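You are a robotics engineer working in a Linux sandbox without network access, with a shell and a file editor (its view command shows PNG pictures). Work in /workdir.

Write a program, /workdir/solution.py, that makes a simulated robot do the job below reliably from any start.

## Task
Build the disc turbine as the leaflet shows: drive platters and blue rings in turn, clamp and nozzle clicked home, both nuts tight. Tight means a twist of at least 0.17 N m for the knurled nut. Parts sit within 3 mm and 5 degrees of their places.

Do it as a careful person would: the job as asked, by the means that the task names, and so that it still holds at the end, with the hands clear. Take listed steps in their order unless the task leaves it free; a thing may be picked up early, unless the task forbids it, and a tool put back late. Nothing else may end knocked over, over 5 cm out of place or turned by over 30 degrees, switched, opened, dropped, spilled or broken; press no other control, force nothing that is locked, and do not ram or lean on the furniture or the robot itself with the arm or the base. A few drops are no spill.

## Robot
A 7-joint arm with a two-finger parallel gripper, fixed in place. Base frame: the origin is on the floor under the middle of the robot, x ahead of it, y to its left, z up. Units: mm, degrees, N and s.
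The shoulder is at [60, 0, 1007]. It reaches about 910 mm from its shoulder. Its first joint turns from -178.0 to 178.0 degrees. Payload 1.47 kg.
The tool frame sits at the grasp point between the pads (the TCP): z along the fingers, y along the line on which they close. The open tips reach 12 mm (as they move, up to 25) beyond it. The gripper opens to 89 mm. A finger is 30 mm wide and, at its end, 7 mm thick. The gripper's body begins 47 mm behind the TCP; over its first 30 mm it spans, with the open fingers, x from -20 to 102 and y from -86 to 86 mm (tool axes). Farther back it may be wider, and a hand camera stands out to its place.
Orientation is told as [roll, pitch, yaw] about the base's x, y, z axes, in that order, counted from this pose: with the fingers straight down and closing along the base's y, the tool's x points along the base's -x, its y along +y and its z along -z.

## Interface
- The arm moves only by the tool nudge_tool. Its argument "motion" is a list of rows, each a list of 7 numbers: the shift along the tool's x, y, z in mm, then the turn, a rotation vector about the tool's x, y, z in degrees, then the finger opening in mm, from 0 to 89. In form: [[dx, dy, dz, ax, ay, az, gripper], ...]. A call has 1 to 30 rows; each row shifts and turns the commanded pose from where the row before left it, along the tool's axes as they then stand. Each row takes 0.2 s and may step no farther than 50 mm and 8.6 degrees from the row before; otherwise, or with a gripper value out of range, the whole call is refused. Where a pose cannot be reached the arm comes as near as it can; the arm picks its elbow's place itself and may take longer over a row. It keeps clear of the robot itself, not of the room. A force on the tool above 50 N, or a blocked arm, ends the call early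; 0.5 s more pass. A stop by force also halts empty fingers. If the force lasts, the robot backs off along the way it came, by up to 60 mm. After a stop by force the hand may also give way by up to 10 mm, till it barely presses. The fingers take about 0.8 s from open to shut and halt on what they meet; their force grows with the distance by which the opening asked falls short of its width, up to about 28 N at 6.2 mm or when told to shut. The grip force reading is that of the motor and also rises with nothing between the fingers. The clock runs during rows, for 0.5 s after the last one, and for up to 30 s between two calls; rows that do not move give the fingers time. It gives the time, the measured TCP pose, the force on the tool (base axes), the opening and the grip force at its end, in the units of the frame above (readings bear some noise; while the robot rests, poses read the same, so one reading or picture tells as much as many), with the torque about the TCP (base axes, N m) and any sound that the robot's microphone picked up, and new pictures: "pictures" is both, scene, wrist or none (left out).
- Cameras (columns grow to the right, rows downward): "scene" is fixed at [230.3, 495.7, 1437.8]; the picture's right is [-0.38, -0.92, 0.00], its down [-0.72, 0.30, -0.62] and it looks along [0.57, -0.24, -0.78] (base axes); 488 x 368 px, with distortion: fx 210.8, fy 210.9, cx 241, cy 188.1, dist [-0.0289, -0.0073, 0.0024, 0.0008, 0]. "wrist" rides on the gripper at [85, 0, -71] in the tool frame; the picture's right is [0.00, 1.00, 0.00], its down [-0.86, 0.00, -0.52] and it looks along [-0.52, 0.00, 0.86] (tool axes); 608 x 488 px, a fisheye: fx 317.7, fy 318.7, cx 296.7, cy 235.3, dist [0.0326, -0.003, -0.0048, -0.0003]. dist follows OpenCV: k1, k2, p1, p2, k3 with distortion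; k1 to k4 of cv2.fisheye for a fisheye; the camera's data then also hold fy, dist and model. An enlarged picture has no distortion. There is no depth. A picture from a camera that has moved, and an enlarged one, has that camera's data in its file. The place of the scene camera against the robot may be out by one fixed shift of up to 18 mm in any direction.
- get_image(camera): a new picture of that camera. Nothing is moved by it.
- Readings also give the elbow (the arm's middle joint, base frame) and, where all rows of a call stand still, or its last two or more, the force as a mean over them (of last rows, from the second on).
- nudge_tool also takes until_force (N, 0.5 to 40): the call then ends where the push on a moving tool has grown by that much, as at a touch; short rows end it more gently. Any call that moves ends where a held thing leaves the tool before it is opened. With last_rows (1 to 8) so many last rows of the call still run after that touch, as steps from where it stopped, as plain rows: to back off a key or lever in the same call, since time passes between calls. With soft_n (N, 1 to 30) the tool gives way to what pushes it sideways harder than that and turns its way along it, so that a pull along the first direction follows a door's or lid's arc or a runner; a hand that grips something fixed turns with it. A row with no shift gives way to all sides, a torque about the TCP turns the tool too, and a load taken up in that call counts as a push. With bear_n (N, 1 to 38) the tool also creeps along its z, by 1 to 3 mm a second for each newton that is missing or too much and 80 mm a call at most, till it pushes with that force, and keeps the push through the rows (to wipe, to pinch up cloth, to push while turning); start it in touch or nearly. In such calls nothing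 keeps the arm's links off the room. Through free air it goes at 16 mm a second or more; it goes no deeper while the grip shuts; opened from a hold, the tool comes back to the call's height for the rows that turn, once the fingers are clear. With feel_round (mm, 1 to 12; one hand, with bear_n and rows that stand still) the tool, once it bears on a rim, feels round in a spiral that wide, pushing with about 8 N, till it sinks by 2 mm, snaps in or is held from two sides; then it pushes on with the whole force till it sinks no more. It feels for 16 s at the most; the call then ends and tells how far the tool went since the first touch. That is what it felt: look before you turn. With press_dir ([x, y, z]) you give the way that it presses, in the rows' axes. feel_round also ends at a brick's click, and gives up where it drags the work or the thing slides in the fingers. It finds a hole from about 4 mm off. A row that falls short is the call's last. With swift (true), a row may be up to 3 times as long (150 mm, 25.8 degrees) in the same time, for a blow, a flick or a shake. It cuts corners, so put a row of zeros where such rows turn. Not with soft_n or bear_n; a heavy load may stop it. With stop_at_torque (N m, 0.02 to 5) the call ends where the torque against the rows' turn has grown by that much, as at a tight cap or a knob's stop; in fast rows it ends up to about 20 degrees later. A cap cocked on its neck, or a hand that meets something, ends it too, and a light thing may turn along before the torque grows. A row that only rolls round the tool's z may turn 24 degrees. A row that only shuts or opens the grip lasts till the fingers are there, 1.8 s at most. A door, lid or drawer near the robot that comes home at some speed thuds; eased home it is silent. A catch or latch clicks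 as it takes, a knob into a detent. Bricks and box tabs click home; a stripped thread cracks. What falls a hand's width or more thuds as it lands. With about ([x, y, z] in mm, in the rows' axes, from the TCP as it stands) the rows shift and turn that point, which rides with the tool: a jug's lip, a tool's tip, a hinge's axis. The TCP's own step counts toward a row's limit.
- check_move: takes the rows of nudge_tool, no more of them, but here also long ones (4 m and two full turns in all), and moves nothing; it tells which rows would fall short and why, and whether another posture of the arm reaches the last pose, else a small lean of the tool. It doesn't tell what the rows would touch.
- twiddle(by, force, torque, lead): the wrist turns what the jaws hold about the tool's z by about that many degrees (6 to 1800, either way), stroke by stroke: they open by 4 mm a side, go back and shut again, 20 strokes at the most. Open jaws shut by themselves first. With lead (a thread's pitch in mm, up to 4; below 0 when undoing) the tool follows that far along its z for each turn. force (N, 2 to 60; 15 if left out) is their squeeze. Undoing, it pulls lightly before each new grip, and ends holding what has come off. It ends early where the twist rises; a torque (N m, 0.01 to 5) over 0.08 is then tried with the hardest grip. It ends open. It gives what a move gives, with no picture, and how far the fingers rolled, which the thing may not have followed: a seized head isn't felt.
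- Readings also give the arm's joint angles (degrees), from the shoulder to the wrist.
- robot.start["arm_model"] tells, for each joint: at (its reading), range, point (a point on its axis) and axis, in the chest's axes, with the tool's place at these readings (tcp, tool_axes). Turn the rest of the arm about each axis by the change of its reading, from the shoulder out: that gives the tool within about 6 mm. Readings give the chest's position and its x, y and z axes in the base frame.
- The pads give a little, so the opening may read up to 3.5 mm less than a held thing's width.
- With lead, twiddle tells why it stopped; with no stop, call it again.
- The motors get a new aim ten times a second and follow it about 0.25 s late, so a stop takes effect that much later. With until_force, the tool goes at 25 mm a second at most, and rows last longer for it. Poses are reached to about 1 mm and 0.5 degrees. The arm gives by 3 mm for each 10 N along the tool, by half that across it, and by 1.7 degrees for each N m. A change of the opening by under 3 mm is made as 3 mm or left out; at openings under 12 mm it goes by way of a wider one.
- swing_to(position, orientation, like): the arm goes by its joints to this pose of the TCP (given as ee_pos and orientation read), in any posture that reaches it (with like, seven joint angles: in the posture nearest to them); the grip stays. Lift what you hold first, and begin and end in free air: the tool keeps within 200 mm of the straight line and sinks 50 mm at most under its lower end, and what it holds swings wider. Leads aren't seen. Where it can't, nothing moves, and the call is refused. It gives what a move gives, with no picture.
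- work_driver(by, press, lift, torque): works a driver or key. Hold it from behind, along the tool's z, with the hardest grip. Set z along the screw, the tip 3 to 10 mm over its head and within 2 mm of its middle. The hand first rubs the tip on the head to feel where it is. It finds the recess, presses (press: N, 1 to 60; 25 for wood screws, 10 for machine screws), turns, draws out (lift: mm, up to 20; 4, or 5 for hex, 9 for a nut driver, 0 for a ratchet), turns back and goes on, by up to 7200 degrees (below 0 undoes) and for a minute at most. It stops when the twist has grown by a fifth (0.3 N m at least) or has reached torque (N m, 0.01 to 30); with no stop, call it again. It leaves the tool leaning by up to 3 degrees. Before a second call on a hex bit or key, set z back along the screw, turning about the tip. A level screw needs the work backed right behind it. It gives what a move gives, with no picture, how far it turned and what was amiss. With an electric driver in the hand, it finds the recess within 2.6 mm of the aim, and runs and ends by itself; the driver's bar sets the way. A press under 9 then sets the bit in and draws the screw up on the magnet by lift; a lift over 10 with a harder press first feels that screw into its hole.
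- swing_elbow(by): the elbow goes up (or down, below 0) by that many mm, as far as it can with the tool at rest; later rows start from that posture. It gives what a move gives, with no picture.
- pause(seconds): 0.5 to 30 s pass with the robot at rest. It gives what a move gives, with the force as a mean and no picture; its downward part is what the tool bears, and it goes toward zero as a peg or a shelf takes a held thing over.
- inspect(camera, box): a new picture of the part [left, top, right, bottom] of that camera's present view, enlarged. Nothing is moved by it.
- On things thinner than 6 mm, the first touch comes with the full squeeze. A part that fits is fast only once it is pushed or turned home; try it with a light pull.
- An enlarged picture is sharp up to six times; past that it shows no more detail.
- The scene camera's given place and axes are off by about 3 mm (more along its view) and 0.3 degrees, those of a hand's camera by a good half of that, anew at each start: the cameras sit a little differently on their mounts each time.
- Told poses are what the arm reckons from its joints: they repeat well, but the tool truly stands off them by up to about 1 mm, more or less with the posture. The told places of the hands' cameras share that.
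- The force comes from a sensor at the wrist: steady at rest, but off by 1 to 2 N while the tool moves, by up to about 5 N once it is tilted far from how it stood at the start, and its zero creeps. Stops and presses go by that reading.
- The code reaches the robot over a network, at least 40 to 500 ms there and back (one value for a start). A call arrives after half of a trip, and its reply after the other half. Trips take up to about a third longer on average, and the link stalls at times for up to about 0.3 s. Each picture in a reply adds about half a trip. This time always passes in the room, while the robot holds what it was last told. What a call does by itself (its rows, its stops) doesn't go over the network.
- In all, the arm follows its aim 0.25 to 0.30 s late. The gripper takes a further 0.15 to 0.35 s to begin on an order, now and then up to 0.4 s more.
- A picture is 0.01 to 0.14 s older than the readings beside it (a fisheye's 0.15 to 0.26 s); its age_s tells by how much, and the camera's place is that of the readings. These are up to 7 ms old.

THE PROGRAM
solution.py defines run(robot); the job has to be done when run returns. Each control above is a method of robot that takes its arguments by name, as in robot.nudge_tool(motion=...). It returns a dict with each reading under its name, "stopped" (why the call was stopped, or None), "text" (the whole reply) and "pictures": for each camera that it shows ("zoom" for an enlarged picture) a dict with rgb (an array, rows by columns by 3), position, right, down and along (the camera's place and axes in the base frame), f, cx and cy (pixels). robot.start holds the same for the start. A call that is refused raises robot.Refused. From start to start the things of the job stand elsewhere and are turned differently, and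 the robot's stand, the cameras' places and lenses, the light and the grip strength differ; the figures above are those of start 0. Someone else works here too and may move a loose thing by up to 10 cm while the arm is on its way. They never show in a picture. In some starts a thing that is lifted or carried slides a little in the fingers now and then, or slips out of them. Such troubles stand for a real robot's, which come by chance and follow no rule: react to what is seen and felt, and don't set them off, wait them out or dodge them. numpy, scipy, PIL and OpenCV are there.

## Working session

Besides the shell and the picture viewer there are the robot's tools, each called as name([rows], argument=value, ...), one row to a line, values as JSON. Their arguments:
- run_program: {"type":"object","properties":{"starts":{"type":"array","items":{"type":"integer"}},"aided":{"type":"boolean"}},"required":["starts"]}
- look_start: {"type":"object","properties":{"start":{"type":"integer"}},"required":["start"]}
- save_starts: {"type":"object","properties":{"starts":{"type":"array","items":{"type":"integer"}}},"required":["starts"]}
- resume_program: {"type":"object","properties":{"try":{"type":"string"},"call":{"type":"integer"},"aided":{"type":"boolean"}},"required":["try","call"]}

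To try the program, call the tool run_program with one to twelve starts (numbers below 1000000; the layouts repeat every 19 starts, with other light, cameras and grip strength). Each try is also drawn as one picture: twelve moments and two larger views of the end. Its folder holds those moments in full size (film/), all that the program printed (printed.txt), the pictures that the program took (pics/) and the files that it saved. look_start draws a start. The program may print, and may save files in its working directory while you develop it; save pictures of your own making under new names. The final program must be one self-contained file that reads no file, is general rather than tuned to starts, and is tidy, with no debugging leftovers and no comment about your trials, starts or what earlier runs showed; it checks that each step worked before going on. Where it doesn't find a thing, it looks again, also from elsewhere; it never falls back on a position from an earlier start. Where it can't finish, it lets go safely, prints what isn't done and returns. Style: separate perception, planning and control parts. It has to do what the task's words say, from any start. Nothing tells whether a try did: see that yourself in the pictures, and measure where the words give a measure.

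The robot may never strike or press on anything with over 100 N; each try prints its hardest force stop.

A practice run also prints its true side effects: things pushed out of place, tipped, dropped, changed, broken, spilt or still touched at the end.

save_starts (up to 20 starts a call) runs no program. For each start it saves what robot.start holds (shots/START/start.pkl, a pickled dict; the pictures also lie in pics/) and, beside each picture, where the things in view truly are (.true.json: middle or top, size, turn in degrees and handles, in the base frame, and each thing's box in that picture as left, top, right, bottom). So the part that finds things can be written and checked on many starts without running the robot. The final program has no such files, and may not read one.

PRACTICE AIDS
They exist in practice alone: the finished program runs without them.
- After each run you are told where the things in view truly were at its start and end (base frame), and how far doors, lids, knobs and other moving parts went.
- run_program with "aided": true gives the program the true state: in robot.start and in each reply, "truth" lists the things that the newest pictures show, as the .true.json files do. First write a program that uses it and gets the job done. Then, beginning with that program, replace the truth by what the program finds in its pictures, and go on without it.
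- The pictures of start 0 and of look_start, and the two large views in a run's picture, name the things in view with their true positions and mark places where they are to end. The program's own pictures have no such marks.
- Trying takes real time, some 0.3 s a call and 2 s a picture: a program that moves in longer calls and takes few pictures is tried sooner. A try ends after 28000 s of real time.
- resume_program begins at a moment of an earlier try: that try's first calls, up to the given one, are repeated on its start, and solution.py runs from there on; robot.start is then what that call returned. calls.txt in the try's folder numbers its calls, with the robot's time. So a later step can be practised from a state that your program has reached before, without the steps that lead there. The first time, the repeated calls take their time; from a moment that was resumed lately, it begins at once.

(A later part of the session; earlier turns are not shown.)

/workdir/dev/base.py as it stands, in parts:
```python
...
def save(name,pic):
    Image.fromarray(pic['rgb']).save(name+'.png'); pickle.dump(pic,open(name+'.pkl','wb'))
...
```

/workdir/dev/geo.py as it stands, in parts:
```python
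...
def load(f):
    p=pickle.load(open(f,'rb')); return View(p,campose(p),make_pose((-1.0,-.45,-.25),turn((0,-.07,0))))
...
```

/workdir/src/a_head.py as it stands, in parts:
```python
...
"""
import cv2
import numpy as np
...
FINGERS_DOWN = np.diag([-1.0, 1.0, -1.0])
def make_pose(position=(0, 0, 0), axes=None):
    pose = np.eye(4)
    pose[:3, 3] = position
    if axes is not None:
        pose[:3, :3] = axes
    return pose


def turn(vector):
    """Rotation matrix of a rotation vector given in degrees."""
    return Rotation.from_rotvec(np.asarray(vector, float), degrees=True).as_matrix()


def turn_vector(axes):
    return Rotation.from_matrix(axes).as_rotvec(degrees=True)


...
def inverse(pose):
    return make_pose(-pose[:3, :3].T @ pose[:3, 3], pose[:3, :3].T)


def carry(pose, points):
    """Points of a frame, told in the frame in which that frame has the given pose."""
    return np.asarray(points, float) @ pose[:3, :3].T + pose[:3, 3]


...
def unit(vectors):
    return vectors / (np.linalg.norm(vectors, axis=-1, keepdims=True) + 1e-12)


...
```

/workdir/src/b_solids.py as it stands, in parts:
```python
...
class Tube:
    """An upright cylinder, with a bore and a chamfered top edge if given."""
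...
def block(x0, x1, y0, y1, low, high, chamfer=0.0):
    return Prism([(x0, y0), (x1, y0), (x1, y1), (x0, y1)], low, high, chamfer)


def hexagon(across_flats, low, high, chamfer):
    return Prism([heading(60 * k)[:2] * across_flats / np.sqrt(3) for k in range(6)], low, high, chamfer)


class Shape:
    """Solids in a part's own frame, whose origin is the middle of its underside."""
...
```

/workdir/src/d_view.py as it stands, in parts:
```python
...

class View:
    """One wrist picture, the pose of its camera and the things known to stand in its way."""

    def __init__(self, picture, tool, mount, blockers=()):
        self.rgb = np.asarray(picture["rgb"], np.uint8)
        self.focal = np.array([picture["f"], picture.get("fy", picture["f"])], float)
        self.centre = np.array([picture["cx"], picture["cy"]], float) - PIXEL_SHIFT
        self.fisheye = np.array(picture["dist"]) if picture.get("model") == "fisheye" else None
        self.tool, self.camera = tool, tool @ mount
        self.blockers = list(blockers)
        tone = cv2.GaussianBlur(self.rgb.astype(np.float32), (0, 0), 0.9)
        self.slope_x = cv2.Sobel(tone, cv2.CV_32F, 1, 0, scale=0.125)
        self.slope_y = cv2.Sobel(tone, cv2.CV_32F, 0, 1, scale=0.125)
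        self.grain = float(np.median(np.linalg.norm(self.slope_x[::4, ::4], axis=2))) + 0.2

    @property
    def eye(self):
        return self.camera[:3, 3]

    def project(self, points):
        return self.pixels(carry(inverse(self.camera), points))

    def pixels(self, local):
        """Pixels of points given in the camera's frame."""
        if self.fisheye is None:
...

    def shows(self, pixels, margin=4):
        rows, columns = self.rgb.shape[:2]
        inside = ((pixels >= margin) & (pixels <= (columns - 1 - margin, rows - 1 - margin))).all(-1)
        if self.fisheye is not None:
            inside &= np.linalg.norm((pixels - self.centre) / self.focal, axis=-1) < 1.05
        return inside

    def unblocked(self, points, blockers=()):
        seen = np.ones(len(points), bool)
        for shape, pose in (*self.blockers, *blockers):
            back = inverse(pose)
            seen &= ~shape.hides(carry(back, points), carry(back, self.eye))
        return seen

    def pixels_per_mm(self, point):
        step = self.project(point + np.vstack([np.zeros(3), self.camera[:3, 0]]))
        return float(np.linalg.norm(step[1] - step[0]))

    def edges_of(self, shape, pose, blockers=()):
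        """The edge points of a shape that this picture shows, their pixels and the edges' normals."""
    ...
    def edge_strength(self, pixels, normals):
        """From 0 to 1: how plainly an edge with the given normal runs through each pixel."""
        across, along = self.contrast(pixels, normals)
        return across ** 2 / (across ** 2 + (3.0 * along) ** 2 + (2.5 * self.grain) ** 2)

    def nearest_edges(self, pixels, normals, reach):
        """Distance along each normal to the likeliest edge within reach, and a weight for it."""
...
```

View /workdir/pics/m.png

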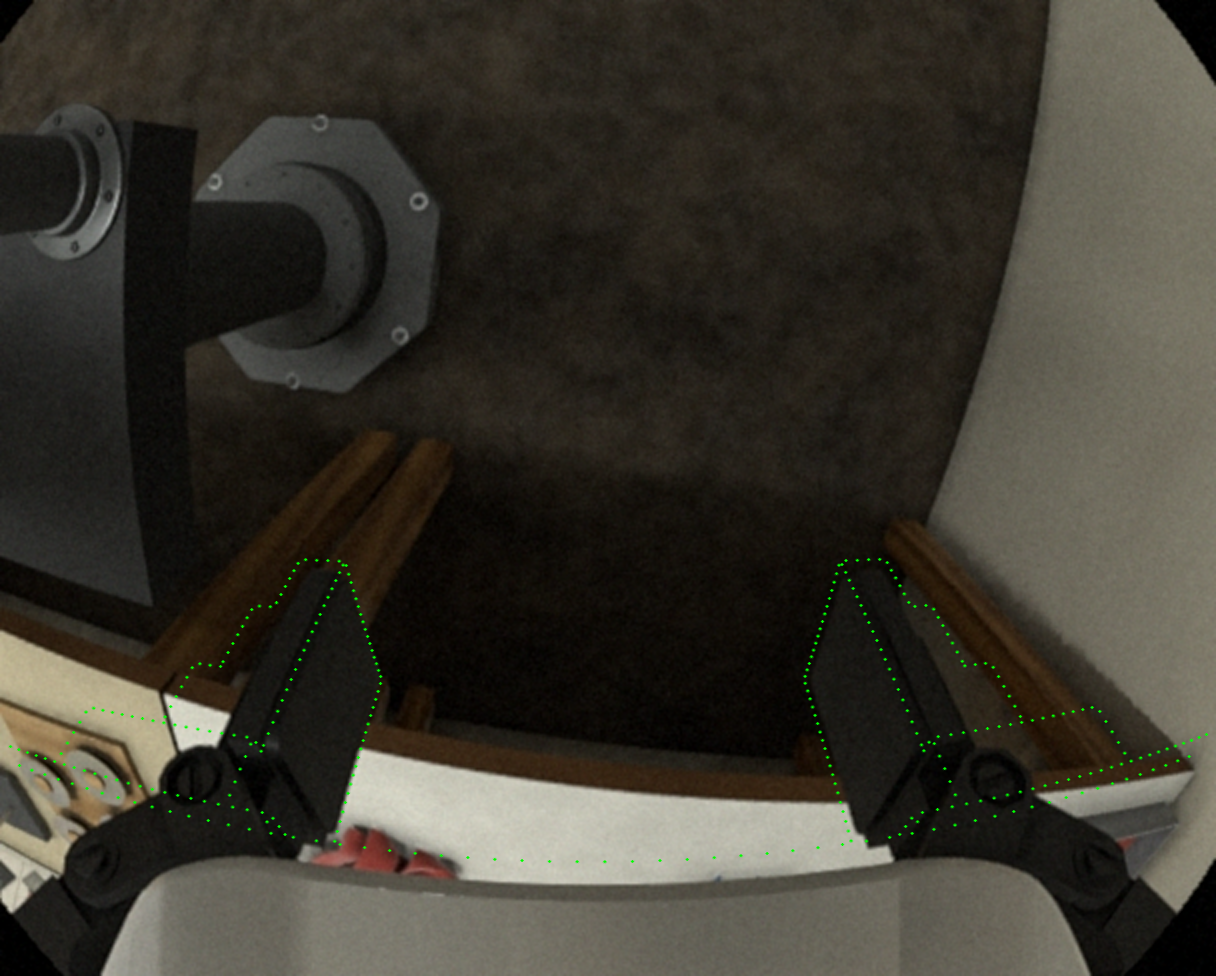

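```bash
cd /workdir; sed -i 's/^import cv2$/from dataclasses import dataclass\nfrom functools import cached_property, lru_cache\n\nimport cv2/' src/a_head.py
cat > src/c_parts.py <<'E'
BENCH_HEIGHT = 740.0  # nominal; measured by touch before any part is picked up
PLATE_TOP, COLLAR_TOP, SPINDLE_TOP, STUD_TOP = 16.0, 19.5, 53.2, 79.0
STUD_X, INLET_Y = 52.0, -51.0
FLANGE_TOP, HUB_SHOULDER, HUB_TOP = 4.0, 31.5, 37.5
CASING_TOP, INLET_TOP, SPIGOT_LENGTH, COVER_THICKNESS = 44.7, 45.1, 8.5, 6.0
WIDEST_OPENING = 89.0


def ears(radius, web, height):
    return [solid for side in (-1, 1) for solid in (
        Tube(radius, 0, height, 3.6, at=(side * STUD_X, 0)),
        block(42 * side - 4, 42 * side + 4, -web, web, 0, height))]


@dataclass(frozen=True, eq=False)
class Kind:
    """What is known of one sort of part."""
    name: str
    count: int
    shape: Shape
    colour: str               # of the round face by which it is spotted
    face: tuple               # middle of that face
    face_radii: tuple
    width: float = 0.0        # between the fingers
    tips: float = 0.0         # height of the finger tips over its underside when it is held
    period: float = 0.0       # turn after which it looks the same; 0 if it is round
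    grip_yaws: tuple = ()     # turns of the hand against the part; any if there are none
    rests: tuple = (0.0,)     # heights over the bench at which it is looked for


BASE = Kind("base", 1, Shape(
    [block(-79.9, 79.9, -54.95, 54.95, 4.5, 14.4), Tube(10.6, PLATE_TOP, COLLAR_TOP),
     Tube(2.97, COLLAR_TOP, SPINDLE_TOP, chamfer=1.0),
     *(Tube(2.97, PLATE_TOP, STUD_TOP, at=(x, 0), chamfer=1.0) for x in (-STUD_X, STUD_X))], spacing=1.5),
    "brass", (0, 0, COLLAR_TOP), (0, 10.6), period=180)
HUB = Kind("hub", 1, Shape(
    [Tube(16.95, 0, FLANGE_TOP, 3.3), Tube(12.1, FLANGE_TOP, HUB_SHOULDER, 3.3, chamfer=1.8),
     Tube(7.0, HUB_SHOULDER, HUB_TOP, 3.3, chamfer=1.2)]),
    "grey", (0, 0, 15), (0, 15), width=24.2, tips=10.0)
PLATTER = Kind("platter", 5, Shape([Tube(32.47, 0, 1.8, 12.52)]),
               "grey", (0, 0, 1.8), (12.5, 32.5), width=65.0, tips=-2.6, rests=(21.0,))
RING = Kind("ring", 4, Shape([Tube(16.97, 0, 4.0, 13.0)]),
            "blue", (0, 0, 3.5), (13, 17), width=34.0, tips=-0.5, rests=(18.0,))
CLAMP = Kind("clamp", 1, Shape([Tube(16.46, 0, 3.4, 13.0), Tube(16.46, 3.4, 9.0, 7.35)]),
             "red", (0, 0, 7), (7.3, 16.5), width=33.0, tips=1.8)
CASING = Kind("casing", 1, Shape(
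    [block(-8.9, 8.9, -58.9, -39.3, 0, 38.8), Tube(8.0, 38.8, INLET_TOP, 5.9, at=(0, INLET_Y))],
    clear=[Tube(39.95, 0, CASING_TOP, 35.0), *ears(9.0, 6.0, CASING_TOP)], spacing=2.0),
    "brass", (0, INLET_Y + 1, 30), (0, 10), width=80.0, tips=22.0, period=360, grip_yaws=(45, 135, 225, 315))
NOZZLE = Kind("nozzle", 1, Shape(
    [Tube(4.3, 0, SPIGOT_LENGTH), hexagon(14.0, SPIGOT_LENGTH, 17.5, 0.9), Tube(3.4, 17.5, 31.5, 2.15),
     Tube(4.3, 23.0, 23.5, 3.0), Tube(4.3, 27.5, 28.0, 3.0)], spacing=0.7),
    "brass", (0, 0, 17), (0, 7.5), width=14.0, tips=10.5, period=60, grip_yaws=tuple(range(0, 360, 60)))
COVER = Kind("cover", 1, Shape(
    [Tube(39.95, 0, COVER_THICKNESS, 9.9), Tube(15.0, COVER_THICKNESS, 22.0, 9.9),
     *ears(9.95, 7.0, COVER_THICKNESS)], spacing=1.5),
    "dark", (0, 0, 6), (0, 40), width=30.0, tips=8.5, period=180)
NUT = Kind("nut", 2, Shape([Tube(7.0, 0, 10.0, 3.35), Tube(11.68, 10.0, 21.0, 3.35)], spacing=0.8),
           "brass", (0, 0, 18), (0, 11.7), width=23.4, tips=10.0)
KINDS = (BASE, CASING, COVER, PLATTER, RING, CLAMP, HUB, NUT, NOZZLE)


@dataclass(eq=False)
class Thing:
    kind: Kind
    pose: np.ndarray
    score: float = 0.0


def tip_reach(opening):
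    """How far the finger tips stand out beyond the TCP: the fingers swing on 55 mm links."""
    return float(np.sqrt(55.0 ** 2 - (35.5 - (WIDEST_OPENING - opening) / 2) ** 2) - 29.7)


@lru_cache(maxsize=None)
def hand_shape(opening):
    """Fingers, links and body of the gripper in the tool frame."""
    tip, solids = tip_reach(opening), [block(-40, 40, -62, 62, -130, -50)]
    for side in (-1, 1):
        for half, inner, outer, back, front in ((16, 0, 10, 48, -0.7), (18, 0, 24, 62, 48), (22, -8, 46, 90, 60)):
            span = sorted(side * (opening / 2 - 0.5 + y) for y in (inner, outer))
            solids.append(block(-half, half, *span, tip - back, tip - front))
    return Shape(solids, spacing=5.0)


E
python3 - <<'E'
s=open('src/d_view.py').read()
a=s.index('class View:'); b=s.index('    @property\n    def eye')
s=s[:a]+'''def told_camera(picture):
    axes = np.column_stack([picture["right"], picture["down"], picture["along"]])
    return make_pose(picture["position"], Rotation.from_matrix(axes).as_matrix())


class View:
    """One wrist picture, the pose of its camera and the shapes known to stand in its way."""

    def __init__(self, rgb, focal, centre, fisheye, camera, blockers):
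        self.rgb, self.focal, self.centre, self.fisheye = rgb, focal, centre, fisheye
        self.camera, self.blockers = camera, list(blockers)
        tone = cv2.GaussianBlur(rgb.astype(np.float32), (0, 0), 0.8)
        self.slope_x = cv2.Sobel(tone, cv2.CV_32F, 1, 0, scale=0.125)
        self.slope_y = cv2.Sobel(tone, cv2.CV_32F, 0, 1, scale=0.125)
        self.grain = float(np.median(np.linalg.norm(self.slope_x[::2, ::2], axis=2))) + 0.3

    @classmethod
    def of(cls, picture, mount_error, blockers):
        return cls(np.asarray(picture["rgb"], np.uint8),
                   np.array([picture["f"], picture.get("fy", picture["f"])], float),
                   np.array([picture["cx"], picture["cy"]], float),
                   np.array(picture["dist"], float) if picture.get("model") == "fisheye" else None,
                   told_camera(picture) @ mount_error, blockers)

    def reduced(self, point, pixels_per_mm):
        """The same view with at most the given resolution at a point."""
        factor = pixels_per_mm / self.pixels_per_mm(point)
        if factor > 0.85:
            return self
        rgb = cv2.resize(self.rgb, None, fx=factor, fy=factor, interpolation=cv2.INTER_AREA)
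        return View(rgb, self.focal * factor, (self.centre + 0.5) * factor - 0.5, self.fisheye,
                    self.camera, self.blockers)

'''+s[b:]
a=s.index('    def project(self, points):'); b=s.index('    def shows(')
s=s[:a]+'''    def bend(self, angle):
        """Distance from the picture's centre, in focal lengths, of a ray at this angle (radians)."""
        if self.fisheye is None:
            return np.tan(np.minimum(angle, 1.5))
        return angle * np.polyval([*self.fisheye[::-1], 1.0], np.minimum(angle, 1.3) ** 2)

    def project(self, points):
        local = carry(inverse(self.camera), points)
        off_axis = np.hypot(local[..., 0], local[..., 1]) + 1e-9
        spread = self.bend(np.arctan2(off_axis, local[..., 2])) / off_axis
        return self.centre + self.focal * local[..., :2] * spread[..., None]

    def rays(self, pixels):
        flat = (pixels - self.centre) / self.focal
        angles = np.linspace(0, 1.4, 300)
        angle = np.interp(np.linalg.norm(flat, axis=1), self.bend(angles), angles)
        return np.c_[unit(flat) * np.sin(angle)[:, None], np.cos(angle)] @ self.camera[:3, :3].T

'''+s[b:]
s=s.replace('''    def pixels_per_mm(self, point):''','''    @cached_property
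    def open_area(self):
        """1 for each pixel that looks past the hand, else 0."""
        rows, columns = self.rgb.shape[:2]
        grid = np.stack(np.meshgrid(np.arange(2, columns, 4), np.arange(2, rows, 4)), -1)
        pixels = grid.reshape(-1, 2)
        free = self.shows(pixels, 1) & self.unblocked(self.eye + 400 * self.rays(pixels))
        free = cv2.erode(free.reshape(grid.shape[:2]).astype(np.float32), np.ones((3, 3)))
        return cv2.resize(free, (columns, rows))

    def pixels_per_mm(self, point):''')
open('src/d_view.py','w').write(s)
E
cat > src/e_fit.py <<'E'
def grid_of(*axes):
    """All combinations of the values given for shift x, y, z and turn x, y, z."""
    axes = (*axes, *[0.0] * (6 - len(axes)))
    return np.stack(np.meshgrid(*axes, indexing="ij"), -1).reshape(-1, 6).astype(float)


def around(span, step):
    return step * np.arange(-int(span / step), int(span / step) + 1)


class Matcher:
    """Lays the edges of one shape onto the edges in some views."""

    def __init__(self, views, shape, blockers=(), pivot=None, axes=np.eye(3)):
        """Poses are changed by shifts along the axes and by turns about them at the part's pivot."""
        self.views, self.shape, self.blockers, self.axes = list(views), shape, list(blockers), axes
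        self.pivot = np.array((0, 0, shape.height / 2) if pivot is None else pivot, float)

    def reduced(self, pose, pixels_per_mm):
        views = [view.reduced(carry(pose, self.pivot), pixels_per_mm) for view in self.views]
        return Matcher(views, self.shape, self.blockers, self.pivot, self.axes)

    def changed(self, pose, change):
        pivot, rotation = carry(pose, self.pivot), turn(self.axes @ change[3:])
        return make_pose(pivot + self.axes @ change[:3] + rotation @ (pose[:3, 3] - pivot), rotation @ pose[:3, :3])

    def change_between(self, start, end):
        return np.r_[(carry(end, self.pivot) - carry(start, self.pivot)) @ self.axes,
                     turn_vector(end[:3, :3] @ start[:3, :3].T) @ self.axes]

    def score(self, pose):
        """From 0 to 1: the share of the shape's visible edges that the views bear out."""
        found = []
        for view in self.views:
            _, pixels, normals = view.edges_of(self.shape, pose, self.blockers)
            if len(pixels):
                play = max(0.8, 0.25 * view.pixels_per_mm(carry(pose, self.pivot)))
                offset, weight = view.nearest_edges(pixels, normals, 2.5 * play)
                found.extend(weight * np.exp(-0.5 * (offset / play) ** 2))
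        return float(np.sum(found) / max(len(found), 0.15 * len(self.shape.points)))

    def scan(self, pose, changes, keep=1):
        """The best of many small changes of a pose, as pairs of merit and pose."""
        pivot = carry(pose, self.pivot)
        rotations, shifts = turn(changes[:, 3:] @ self.axes.T), changes[:, :3] @ self.axes.T
        total, count = np.zeros(len(changes)), 10
        for view in self.views:
            points, _, normals = view.edges_of(self.shape, pose, self.blockers)
            if len(points):
                every = 1 + len(points) // 250
                moved = np.einsum("cij,pj->pci", rotations, points[::every] - pivot) + pivot + shifts
                total += view.edge_strength(view.project(moved), normals[::every]).sum(0)
                count += len(moved)
        best = []
        for _ in range(keep):
            index = total.argmax()
            best.append((total[index] / count, self.changed(pose, changes[index])))
            total[np.linalg.norm((changes - changes[index]) * (1, 1, 1, 0.2, 0.2, 0.2), axis=1) < 2.1] = -1
        return best

    def equations(self, view, pose, reach):
        """Edge points, the directions in which they should move, by how many mm, and weights."""
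        points, pixels, normals = view.edges_of(self.shape, pose, self.blockers)
        if not len(points):
            return points, points, np.zeros(0), np.zeros(0)
        scale = view.pixels_per_mm(carry(pose, self.pivot))
        reach = max(1.5, reach * scale)
        offset, weight = view.nearest_edges(pixels, normals, reach)
        pull = np.stack([((view.project(points + 0.01 * axis) - pixels) * normals).sum(1) for axis in np.eye(3)], 1)
        noise = np.hypot(1.0 / scale, 0.25)
        return points, pull * 100 / scale, offset / scale, weight / (1 + (3 * offset / reach) ** 2) / noise ** 2

    def leverage(self, points, pull, pose):
        moment = np.cross(points - carry(pose, self.pivot), pull)
        return np.c_[pull @ self.axes, np.radians(moment @ self.axes)]

    def refine(self, pose, slack, reaches=(1.5, 1.0, 0.7, 0.5, 0.35), expected=None):
        """Least-squares fit; slack tells how far each of the six values may stray from the expected pose."""
        expected = pose if expected is None else expected
        stiffness = np.diag(1.0 / np.square(slack))
        for reach in reaches:
            left, right = stiffness.copy(), stiffness @ self.change_between(pose, expected)
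            for view in self.views:
                points, pull, offset, weight = self.equations(view, pose, reach)
                rows = self.leverage(points, pull, pose)
                left += rows.T @ (rows * weight[:, None])
                right += rows.T @ (offset * weight)
            pose = self.changed(pose, np.linalg.solve(left, right))
        return pose

    def best_fit(self, guesses, changes, slack, keep=1, tries=3):
        """Scans round each guess, refines the most promising poses and gives the best with its score."""
        coarse = self.reduced(guesses[0], 1.3)
        leads = [lead for guess in guesses for lead in coarse.scan(guess, changes, keep)]
        leads.sort(key=lambda lead: -lead[0])
        fits = [self.refine(pose, slack) for _, pose in leads[:tries]]
        return max(((pose, self.score(pose)) for pose in fits), key=lambda fit: fit[1])


def calibrate_camera(views, base_pose):
    """Fits the base and the error of the camera's mount to views from several sides."""
    matcher, told = Matcher(views, BASE.shape), [view.camera for view in views]
    stiffness = np.diag(1.0 / np.square([20, 20, 20, 0.03, 0.03, 10, 1.5, 1.5, 1.5, 0.08, 0.08, 0.08]))
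    error = np.zeros(6)
    for reach in (3.0, 2.5, 2.0, 1.5, 1.0, 0.7, 0.5, 0.5):
        left, right = stiffness.copy(), stiffness @ np.r_[np.zeros(6), -error]
        for view in views:
            points, pull, offset, weight = matcher.equations(view, base_pose, reach)
            axes = view.camera[:3, :3]
            rows = np.c_[matcher.leverage(points, pull, base_pose),
                         -pull @ axes, -np.radians(np.cross(points - view.eye, pull) @ axes)]
            left += rows.T @ (rows * weight[:, None])
            right += rows.T @ (offset * weight)
        unseen = np.r_[np.zeros(6), told[0][2, :3], np.zeros(3)]
        change = np.linalg.solve(left + 1e4 * np.outer(unseen, unseen), right)
        base_pose, error = matcher.changed(base_pose, change[:6]), error + change[6:]
        for view, camera in zip(views, told):
            view.camera = camera @ make_pose(error[:3], turn(error[3:]))
    return make_pose(error[:3], turn(error[3:])), base_pose, matcher.score(base_pose)


def white_of(views):
    """The colour cast, read from the gripper's white body at the foot of whole wrist pictures."""
    patches = [view.rgb[-len(view.rgb) // 12:].reshape(-1, 3).astype(float) for view in views]
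    colours = np.array([np.median(patch[patch[:, 1] >= np.median(patch[:, 1])], 0) for patch in patches])
    return np.median(colours / colours[:, 1:2], 0)


def ramp(values, zero, one):
    return np.clip((values - zero) / (one - zero), 0, 1)


def colour_layer(view, colour, white):
    """From 0 to 1 for each pixel: how well it matches the named colour."""
    red, green, blue = cv2.split(np.log(view.rgb.astype(np.float32) / white.astype(np.float32) + 4))
    if colour == "red":
        return ramp(red - green, 0.3, 0.6) * ramp(green - blue, 0.5, 0.3)
    if colour == "blue":
        return ramp(blue - red, 0.1, 0.45)
    if colour == "brass":
        return ramp(green - blue - 0.5 * (red - green), 0.17, 0.38) * ramp(red - green, 0.5, 0.35)
    if colour == "grey":
        return ramp(red - blue, 0.2, -0.02)
    shade = np.percentile(green[::8, ::8], 80) - green
    if colour == "dark":
        return ramp(shade, 0.2, 0.8) * ramp(np.abs(red - blue), 0.45, 0.25)
    warmth = cv2.blur(red - blue, (3, 3))
    return ramp(warmth, 0.04, 0.09) * ramp(warmth, 0.3, 0.24) * ramp(shade, 0.9, 0.6)


class TopView:
    """Colour maps of level planes, put together from whole wrist pictures."""
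    CELL, COARSE = 2.0, 4

    def __init__(self, views, white):
        self.views, self.white, self.layers = views, white, {}
        eyes = np.array([view.eye[:2] for view in views])
        self.corner = eyes.min(0) - 420
        size = np.ceil((eyes.max(0) + 420 - self.corner) / (self.CELL * self.COARSE)).astype(int)
        nodes = np.stack(np.meshgrid(np.arange(size[0]), np.arange(size[1])), -1)
        self.nodes = self.corner + self.CELL * (self.COARSE * (nodes + 0.5) - 0.5)

    def layer(self, colour, height):
        key = colour, round(height)
        if key not in self.layers:
            points = np.dstack([self.nodes, np.full(self.nodes.shape[:2], height)])
            total = weights = 0.0
            for view in self.views:
                steepness = np.maximum(unit(view.eye - points)[..., 2] - 0.45, 0) ** 2
                maps = cv2.resize(np.dstack([view.project(points), steepness]).astype(np.float32), None,
                                  fx=self.COARSE, fy=self.COARSE)
                pixels = np.ascontiguousarray(maps[..., :2])
                weight = maps[..., 2] * cv2.remap(view.open_area, pixels, None, cv2.INTER_LINEAR)
                image = cv2.blur(colour_layer(view, colour, self.white), (3, 3))
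                total = total + weight * cv2.remap(image, pixels, None, cv2.INTER_LINEAR)
                weights = weights + weight
            self.layers[key] = total / (weights + 1e-5)
        return self.layers[key]

    def read(self, layer, points):
        cells = np.rint((np.asarray(points)[..., :2] - self.corner) / self.CELL).astype(int)
        cells = np.clip(cells, 0, np.array(layer.shape[::-1]) - 1)
        return layer[cells[..., 1], cells[..., 0]]

    def spots(self, colour, height, radii, most):
        """Middles of the rings or discs of a colour that stand out best from their surroundings."""
        inner, outer = radii
        offsets = around(outer + 14, self.CELL)
        radius = np.hypot(*np.meshgrid(offsets, offsets))
        face = (radius >= inner) & (radius <= outer)
        rest = (radius < inner - 3) | ((radius > outer + 4) & (radius < outer + 13))
        merit = cv2.filter2D(self.layer(colour, height), -1, (face / face.sum() - rest / rest.sum()).astype(np.float32))
        for _ in range(most):
            _, best, _, cell = cv2.minMaxLoc(merit)
            if best < 0.15:
                return
            yield np.array([*(self.corner + self.CELL * np.array(cell)), height]), best
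            cv2.circle(merit, cell, int((outer + 8) / self.CELL), 0.0, -1)

    def views_of(self, point, most=3):
        """The views that show a point best."""
        def quality(view):
            pixel = view.project(point)
            if not view.shows(pixel, 12):
                return 0.0
            return view.open_area[int(pixel[1]), int(pixel[0])] / np.linalg.norm(view.eye - point)

        ranked = sorted(self.views, key=quality, reverse=True)[:most]
        return [view for view in ranked if quality(view) > 0.7 * quality(ranked[0])]


ON_BENCH = (5, 5, 1.0, 0.02, 0.02, 10)


def find_things(top, kind, bench, known=()):
    """Candidates for a kind of part that stand clear of the known things, the likeliest first."""
    blockers = [(thing.kind.shape, thing.pose) for thing in known]
    yaws = np.arange(0, max(kind.period, 1), 20 if kind is NOZZLE else 12)
    changes = grid_of(around(3, 1.5), around(3, 1.5), 0, 0, 0, around(4, 2) if len(yaws) > 3 else 0)
    found = []
    for rest in kind.rests:
        for point, merit in top.spots(kind.colour, bench + rest + kind.face[2], kind.face_radii, kind.count + 11):
            views = top.views_of(point)
            if not views or any(occupies(thing, point) for thing in known):
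                continue
            near = [blocker for blocker in blockers if np.linalg.norm(blocker[1][:2, 3] - point[:2]) < 110]
            guesses = [make_pose(point, turn((0, 0, yaw))) @ make_pose(np.negative(kind.face)) for yaw in yaws]
            pose, score = Matcher(views, kind.shape, near, kind.face).best_fit(guesses, changes, ON_BENCH, tries=2)
            found.append(Thing(kind, pose, score))
            found[-1].merit = merit
    return sorted(found, key=lambda thing: -thing.score)


def occupies(thing, point):
    """Whether a point lies over the face by which a thing was spotted."""
    return np.linalg.norm((carry(thing.pose, thing.kind.face) - point)[:2]) < thing.kind.face_radii[1] + 6


E
cat > dev/lib.py <<'E'
import sys,pickle,glob,time,os
for f in sorted(glob.glob('/workdir/src/[a-y]_*.py')): exec(compile(open(f).read(),f,'exec'))
from PIL import Image
def rpy(p,o): return make_pose(p,Rotation.from_euler('xyz',o,degrees=True).as_matrix()@FINGERS_DOWN)
exec(open('/workdir/dev/draw.py').read())
E
cat > dev/draw.py <<'E'
def overlay(v,items,scale=1,crop=False,blockers=(),text=''):
    im=cv2.resize(v.rgb,None,fx=scale,fy=scale,interpolation=cv2.INTER_CUBIC); al=[np.zeros((0,2))]
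    for k,(sh,po) in enumerate(items):
        _,px,_=v.edges_of(sh,po,blockers); al.append(px)
        for u in px: cv2.circle(im,(int(((u[0]+.5)*scale-.5)*16),int(((u[1]+.5)*scale-.5)*16)),12,(0,255,0),-1,cv2.LINE_AA,4)
    al=np.vstack(al)
    if crop and len(al):
        c=(al.min(0)+al.max(0))/2*scale; h=int((al.max(0)-al.min(0)).max()*.62*scale)+10
        im=cv2.getRectSubPix(im,(2*h,2*h),tuple(map(float,c)))
    if text:
        im=cv2.resize(im,(640,640),interpolation=cv2.INTER_AREA); cv2.putText(im,text,(4,22),0,.7,(255,0,255),2)
    return im
def sheet(ims,out,cols=4,size=490):
    from PIL import Image
    ims=[cv2.resize(i,(size,size),interpolation=cv2.INTER_AREA) for i in ims]
    while len(ims)%cols: ims.append(ims[0]*0)
    Image.fromarray(np.vstack([np.hstack(ims[i:i+cols]) for i in range(0,len(ims),cols)])).save(out)
E
cat > dev/tsurvey.py <<'E'
exec(open('dev/lib.py').read())
ims=[]
for f in sorted(glob.glob('runs/007*/survey.pkl')):
    P=pickle.load(open(f,'rb')); t0=time.time()
    V=[View.of(p,np.eye(4),[(hand_shape(89),rpy(*p['tool']))]) for p in P]
    T={(t['name'].split()[-1],*t['centre'][:2]):t for p in P for t in p['truth']}
    top=TopView(V,white_of(V)); known=[]; print(f,top.white.round(3))
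    for k in KINDS:
        c=find_things(top,k,740,known); known+=c[:k.count]
        def err(t):
            p=carry(t.pose,(0,-9.5 if k is CASING else 0,0))
            return min([np.hypot(p[0]-x,p[1]-y) for n,x,y in T if n==k.name]+[999])
        print('  ',k.name,' '.join(f'{t.score:.2f}/{t.merit:.2f}'+(f'({err(t):.1f})' if err(t)<9 else 'X') for t in c[:k.count+2]))
    print('   time',time.time()-t0)
    ims.append(cv2.cvtColor((top.layer('bench',740)*255).astype(np.uint8),cv2.COLOR_GRAY2RGB))
sheet(ims,'pics/m.png',3,600)
E
OMP_NUM_THREADS=1 python3 dev/tsurvey.py
```

```text
runs/007_start0/survey.pkl [1.034 1.    0.95 ]
   base 0.22/0.73X 0.19/0.58X 0.19/0.93X
   casing 0.38/0.88(0.5) 0.16/0.72X 0.13/0.55X
   cover 0.71/0.80(1.6) 0.16/0.53X 0.15/0.50X
   platter 0.81/0.74(1.1) 0.75/0.78(1.3) 0.69/0.69(1.2) 0.68/0.68(1.5) 0.60/0.70(0.4) 0.20/0.44X 0.17/0.32X
   ring 0.60/0.79(1.4) 0.58/0.82(0.4) 0.58/0.83(1.1) 0.49/0.85(0.8) 0.15/0.22X 0.14/0.38X
   clamp 0.76/0.92(1.3) 0.16/0.39X 0.11/0.52X
   hub 0.19/0.44X 0.16/0.59X 0.13/0.50X
   nut 0.62/0.94(1.2) 0.59/0.88(0.9) 0.22/0.52X 0.17/0.71X
   nozzle 0.31/0.89(0.9) 0.21/0.71X 0.21/0.90X
   time 9.717568159103394
runs/007_start1/survey.pkl [1.035 1.    0.933]
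   base 0.50/0.75(3.4) 0.29/0.61X 0.14/0.60X
   casing 0.41/0.87(2.4) 0.17/0.58X 0.16/0.59X
   cover 0.69/0.85(2.2) 0.13/0.39X 0.13/0.42X
   platter 0.81/0.70(2.0) 0.79/0.71(2.6) 0.76/0.62(3.4) 0.72/0.60(1.5) 0.72/0.62(2.7) 0.17/0.42X 0.16/0.33X
   ring 0.60/0.85(1.4) 0.57/0.86(2.5) 0.52/0.84(3.7) 0.43/0.82(3.2) 0.13/0.40X 0.12/0.31X
   clamp 0.74/0.89(2.4) 0.19/0.62X 0.13/0.37X
   hub 0.47/0.45(1.7) 0.17/0.53X 0.08/0.44X
   nut 0.72/0.92(2.4) 0.60/0.88X 0.18/0.54X 0.14/0.57X
   nozzle 0.32/0.79(2.6) 0.19/0.74X 0.19/0.75X
   time 9.677676916122437
runs/007_start15/survey.pkl [1.092 1.    0.924]
   base 0.50/0.77(4.2) 0.15/0.57X 0.13/0.64X
   casing 0.39/0.79(2.3) 0.13/0.57X 0.13/0.54X
   cover 0.67/0.83(2.4) 0.14/0.42X 0.13/0.45X
   platter 0.83/0.68(4.2) 0.68/0.65(3.8) 0.67/0.64(4.0) 0.57/0.56(4.9) 0.47/0.65(4.1) 0.14/0.34X 0.12/0.37X
   ring 0.65/0.84(3.1) 0.63/0.85(3.0) 0.59/0.89(2.7) 0.47/0.82(2.9) 0.12/0.20X 0.11/0.25X
   clamp 0.74/0.94(3.0) 0.24/0.54X 0.20/0.39X
   hub 0.17/0.60X 0.15/0.53X 0.13/0.52X
   nut 0.57/0.67X 0.51/0.60(3.6) 0.23/0.55X 0.19/0.60X
   nozzle 0.24/0.66(4.5) 0.22/0.77X 0.16/0.65X
   time 9.555684804916382
runs/007_start17/survey.pkl [0.995 1.    0.929]
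   base 0.61/0.68(2.4) 0.16/0.72X 0.14/0.96X
   casing 0.44/0.83(1.9) 0.14/0.64X 0.12/0.58X
   cover 0.75/0.85(1.8) 0.15/0.40X 0.14/0.43X
   platter 0.85/0.71(1.9) 0.74/0.69(2.3) 0.70/0.65(2.4) 0.60/0.75(1.9) 0.57/0.68(1.9) 0.17/0.31X 0.16/0.35X
   ring 0.71/0.83(2.3) 0.70/0.86(2.2) 0.55/0.78(2.3) 0.54/0.82(2.4) 0.16/0.31X 0.14/0.39X
   clamp 0.73/0.91(2.4) 0.13/0.35X 0.12/0.45X
   hub 0.51/0.43(1.4) 0.15/0.45X 0.09/0.57X
   nut 0.74/0.95(3.4) 0.43/0.93X 0.19/0.61X 0.18/0.72X
   nozzle 0.29/0.83(3.6) 0.23/0.67X 0.22/0.70X
   time 8.968938827514648
runs/007_start6/survey.pkl [1.033 1.    0.947]
   base 0.57/0.78(3.8) 0.18/0.57X 0.16/0.87X
   casing 0.26/0.81(3.8) 0.15/0.56X 0.12/0.52X
   cover 0.64/0.83(4.1) 0.16/0.47X 0.14/0.35X
   platter 0.71/0.70(3.6) 0.71/0.83(3.5) 0.66/0.63(3.4) 0.59/0.76(3.1) 0.57/0.69(2.6) 0.16/0.34X 0.15/0.37X
   ring 0.70/0.84(3.3) 0.67/0.87(3.5) 0.62/0.90(3.7) 0.39/0.88(3.7) 0.21/0.23X 0.20/0.22X
   clamp 0.79/0.93(4.4) 0.15/0.49X 0.14/0.64X
   hub 0.18/0.62X 0.15/0.61X 0.15/0.47X
   nut 0.61/0.88(3.9) 0.53/0.53(3.3) 0.24/0.50X 0.18/0.51X
   nozzle 0.23/0.86(3.2) 0.21/0.94X 0.20/0.81X
   time 10.208575963973999
runs/007_start8/survey.pkl [1.021 1.    0.908]
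   base 0.58/0.71(1.9) 0.17/0.60X 0.15/0.74X
   casing 0.25/0.88(2.1) 0.14/0.61X 0.12/0.75X
   cover 0.67/0.84(2.0) 0.20/0.47X 0.16/0.61X
   platter 0.70/0.79(2.1) 0.67/0.74(2.2) 0.65/0.79(2.4) 0.62/0.79(2.4) 0.62/0.64(1.9) 0.21/0.33X 0.17/0.31X
   ring 0.75/0.85(1.4) 0.70/0.80(1.8) 0.63/0.81(1.5) 0.59/0.82(1.2) 0.13/0.25X 0.12/0.38X
   clamp 0.77/0.90(1.2) 0.18/0.34X 0.15/0.41X
   hub 0.17/0.51X 0.11/0.53X 0.09/0.55X
   nut 0.56/0.94(1.7) 0.43/0.80(2.7) 0.20/0.68X 0.18/0.66X
   nozzle 0.23/0.80(1.7) 0.17/0.84X 0.17/0.77X
   time 9.261203050613403
```

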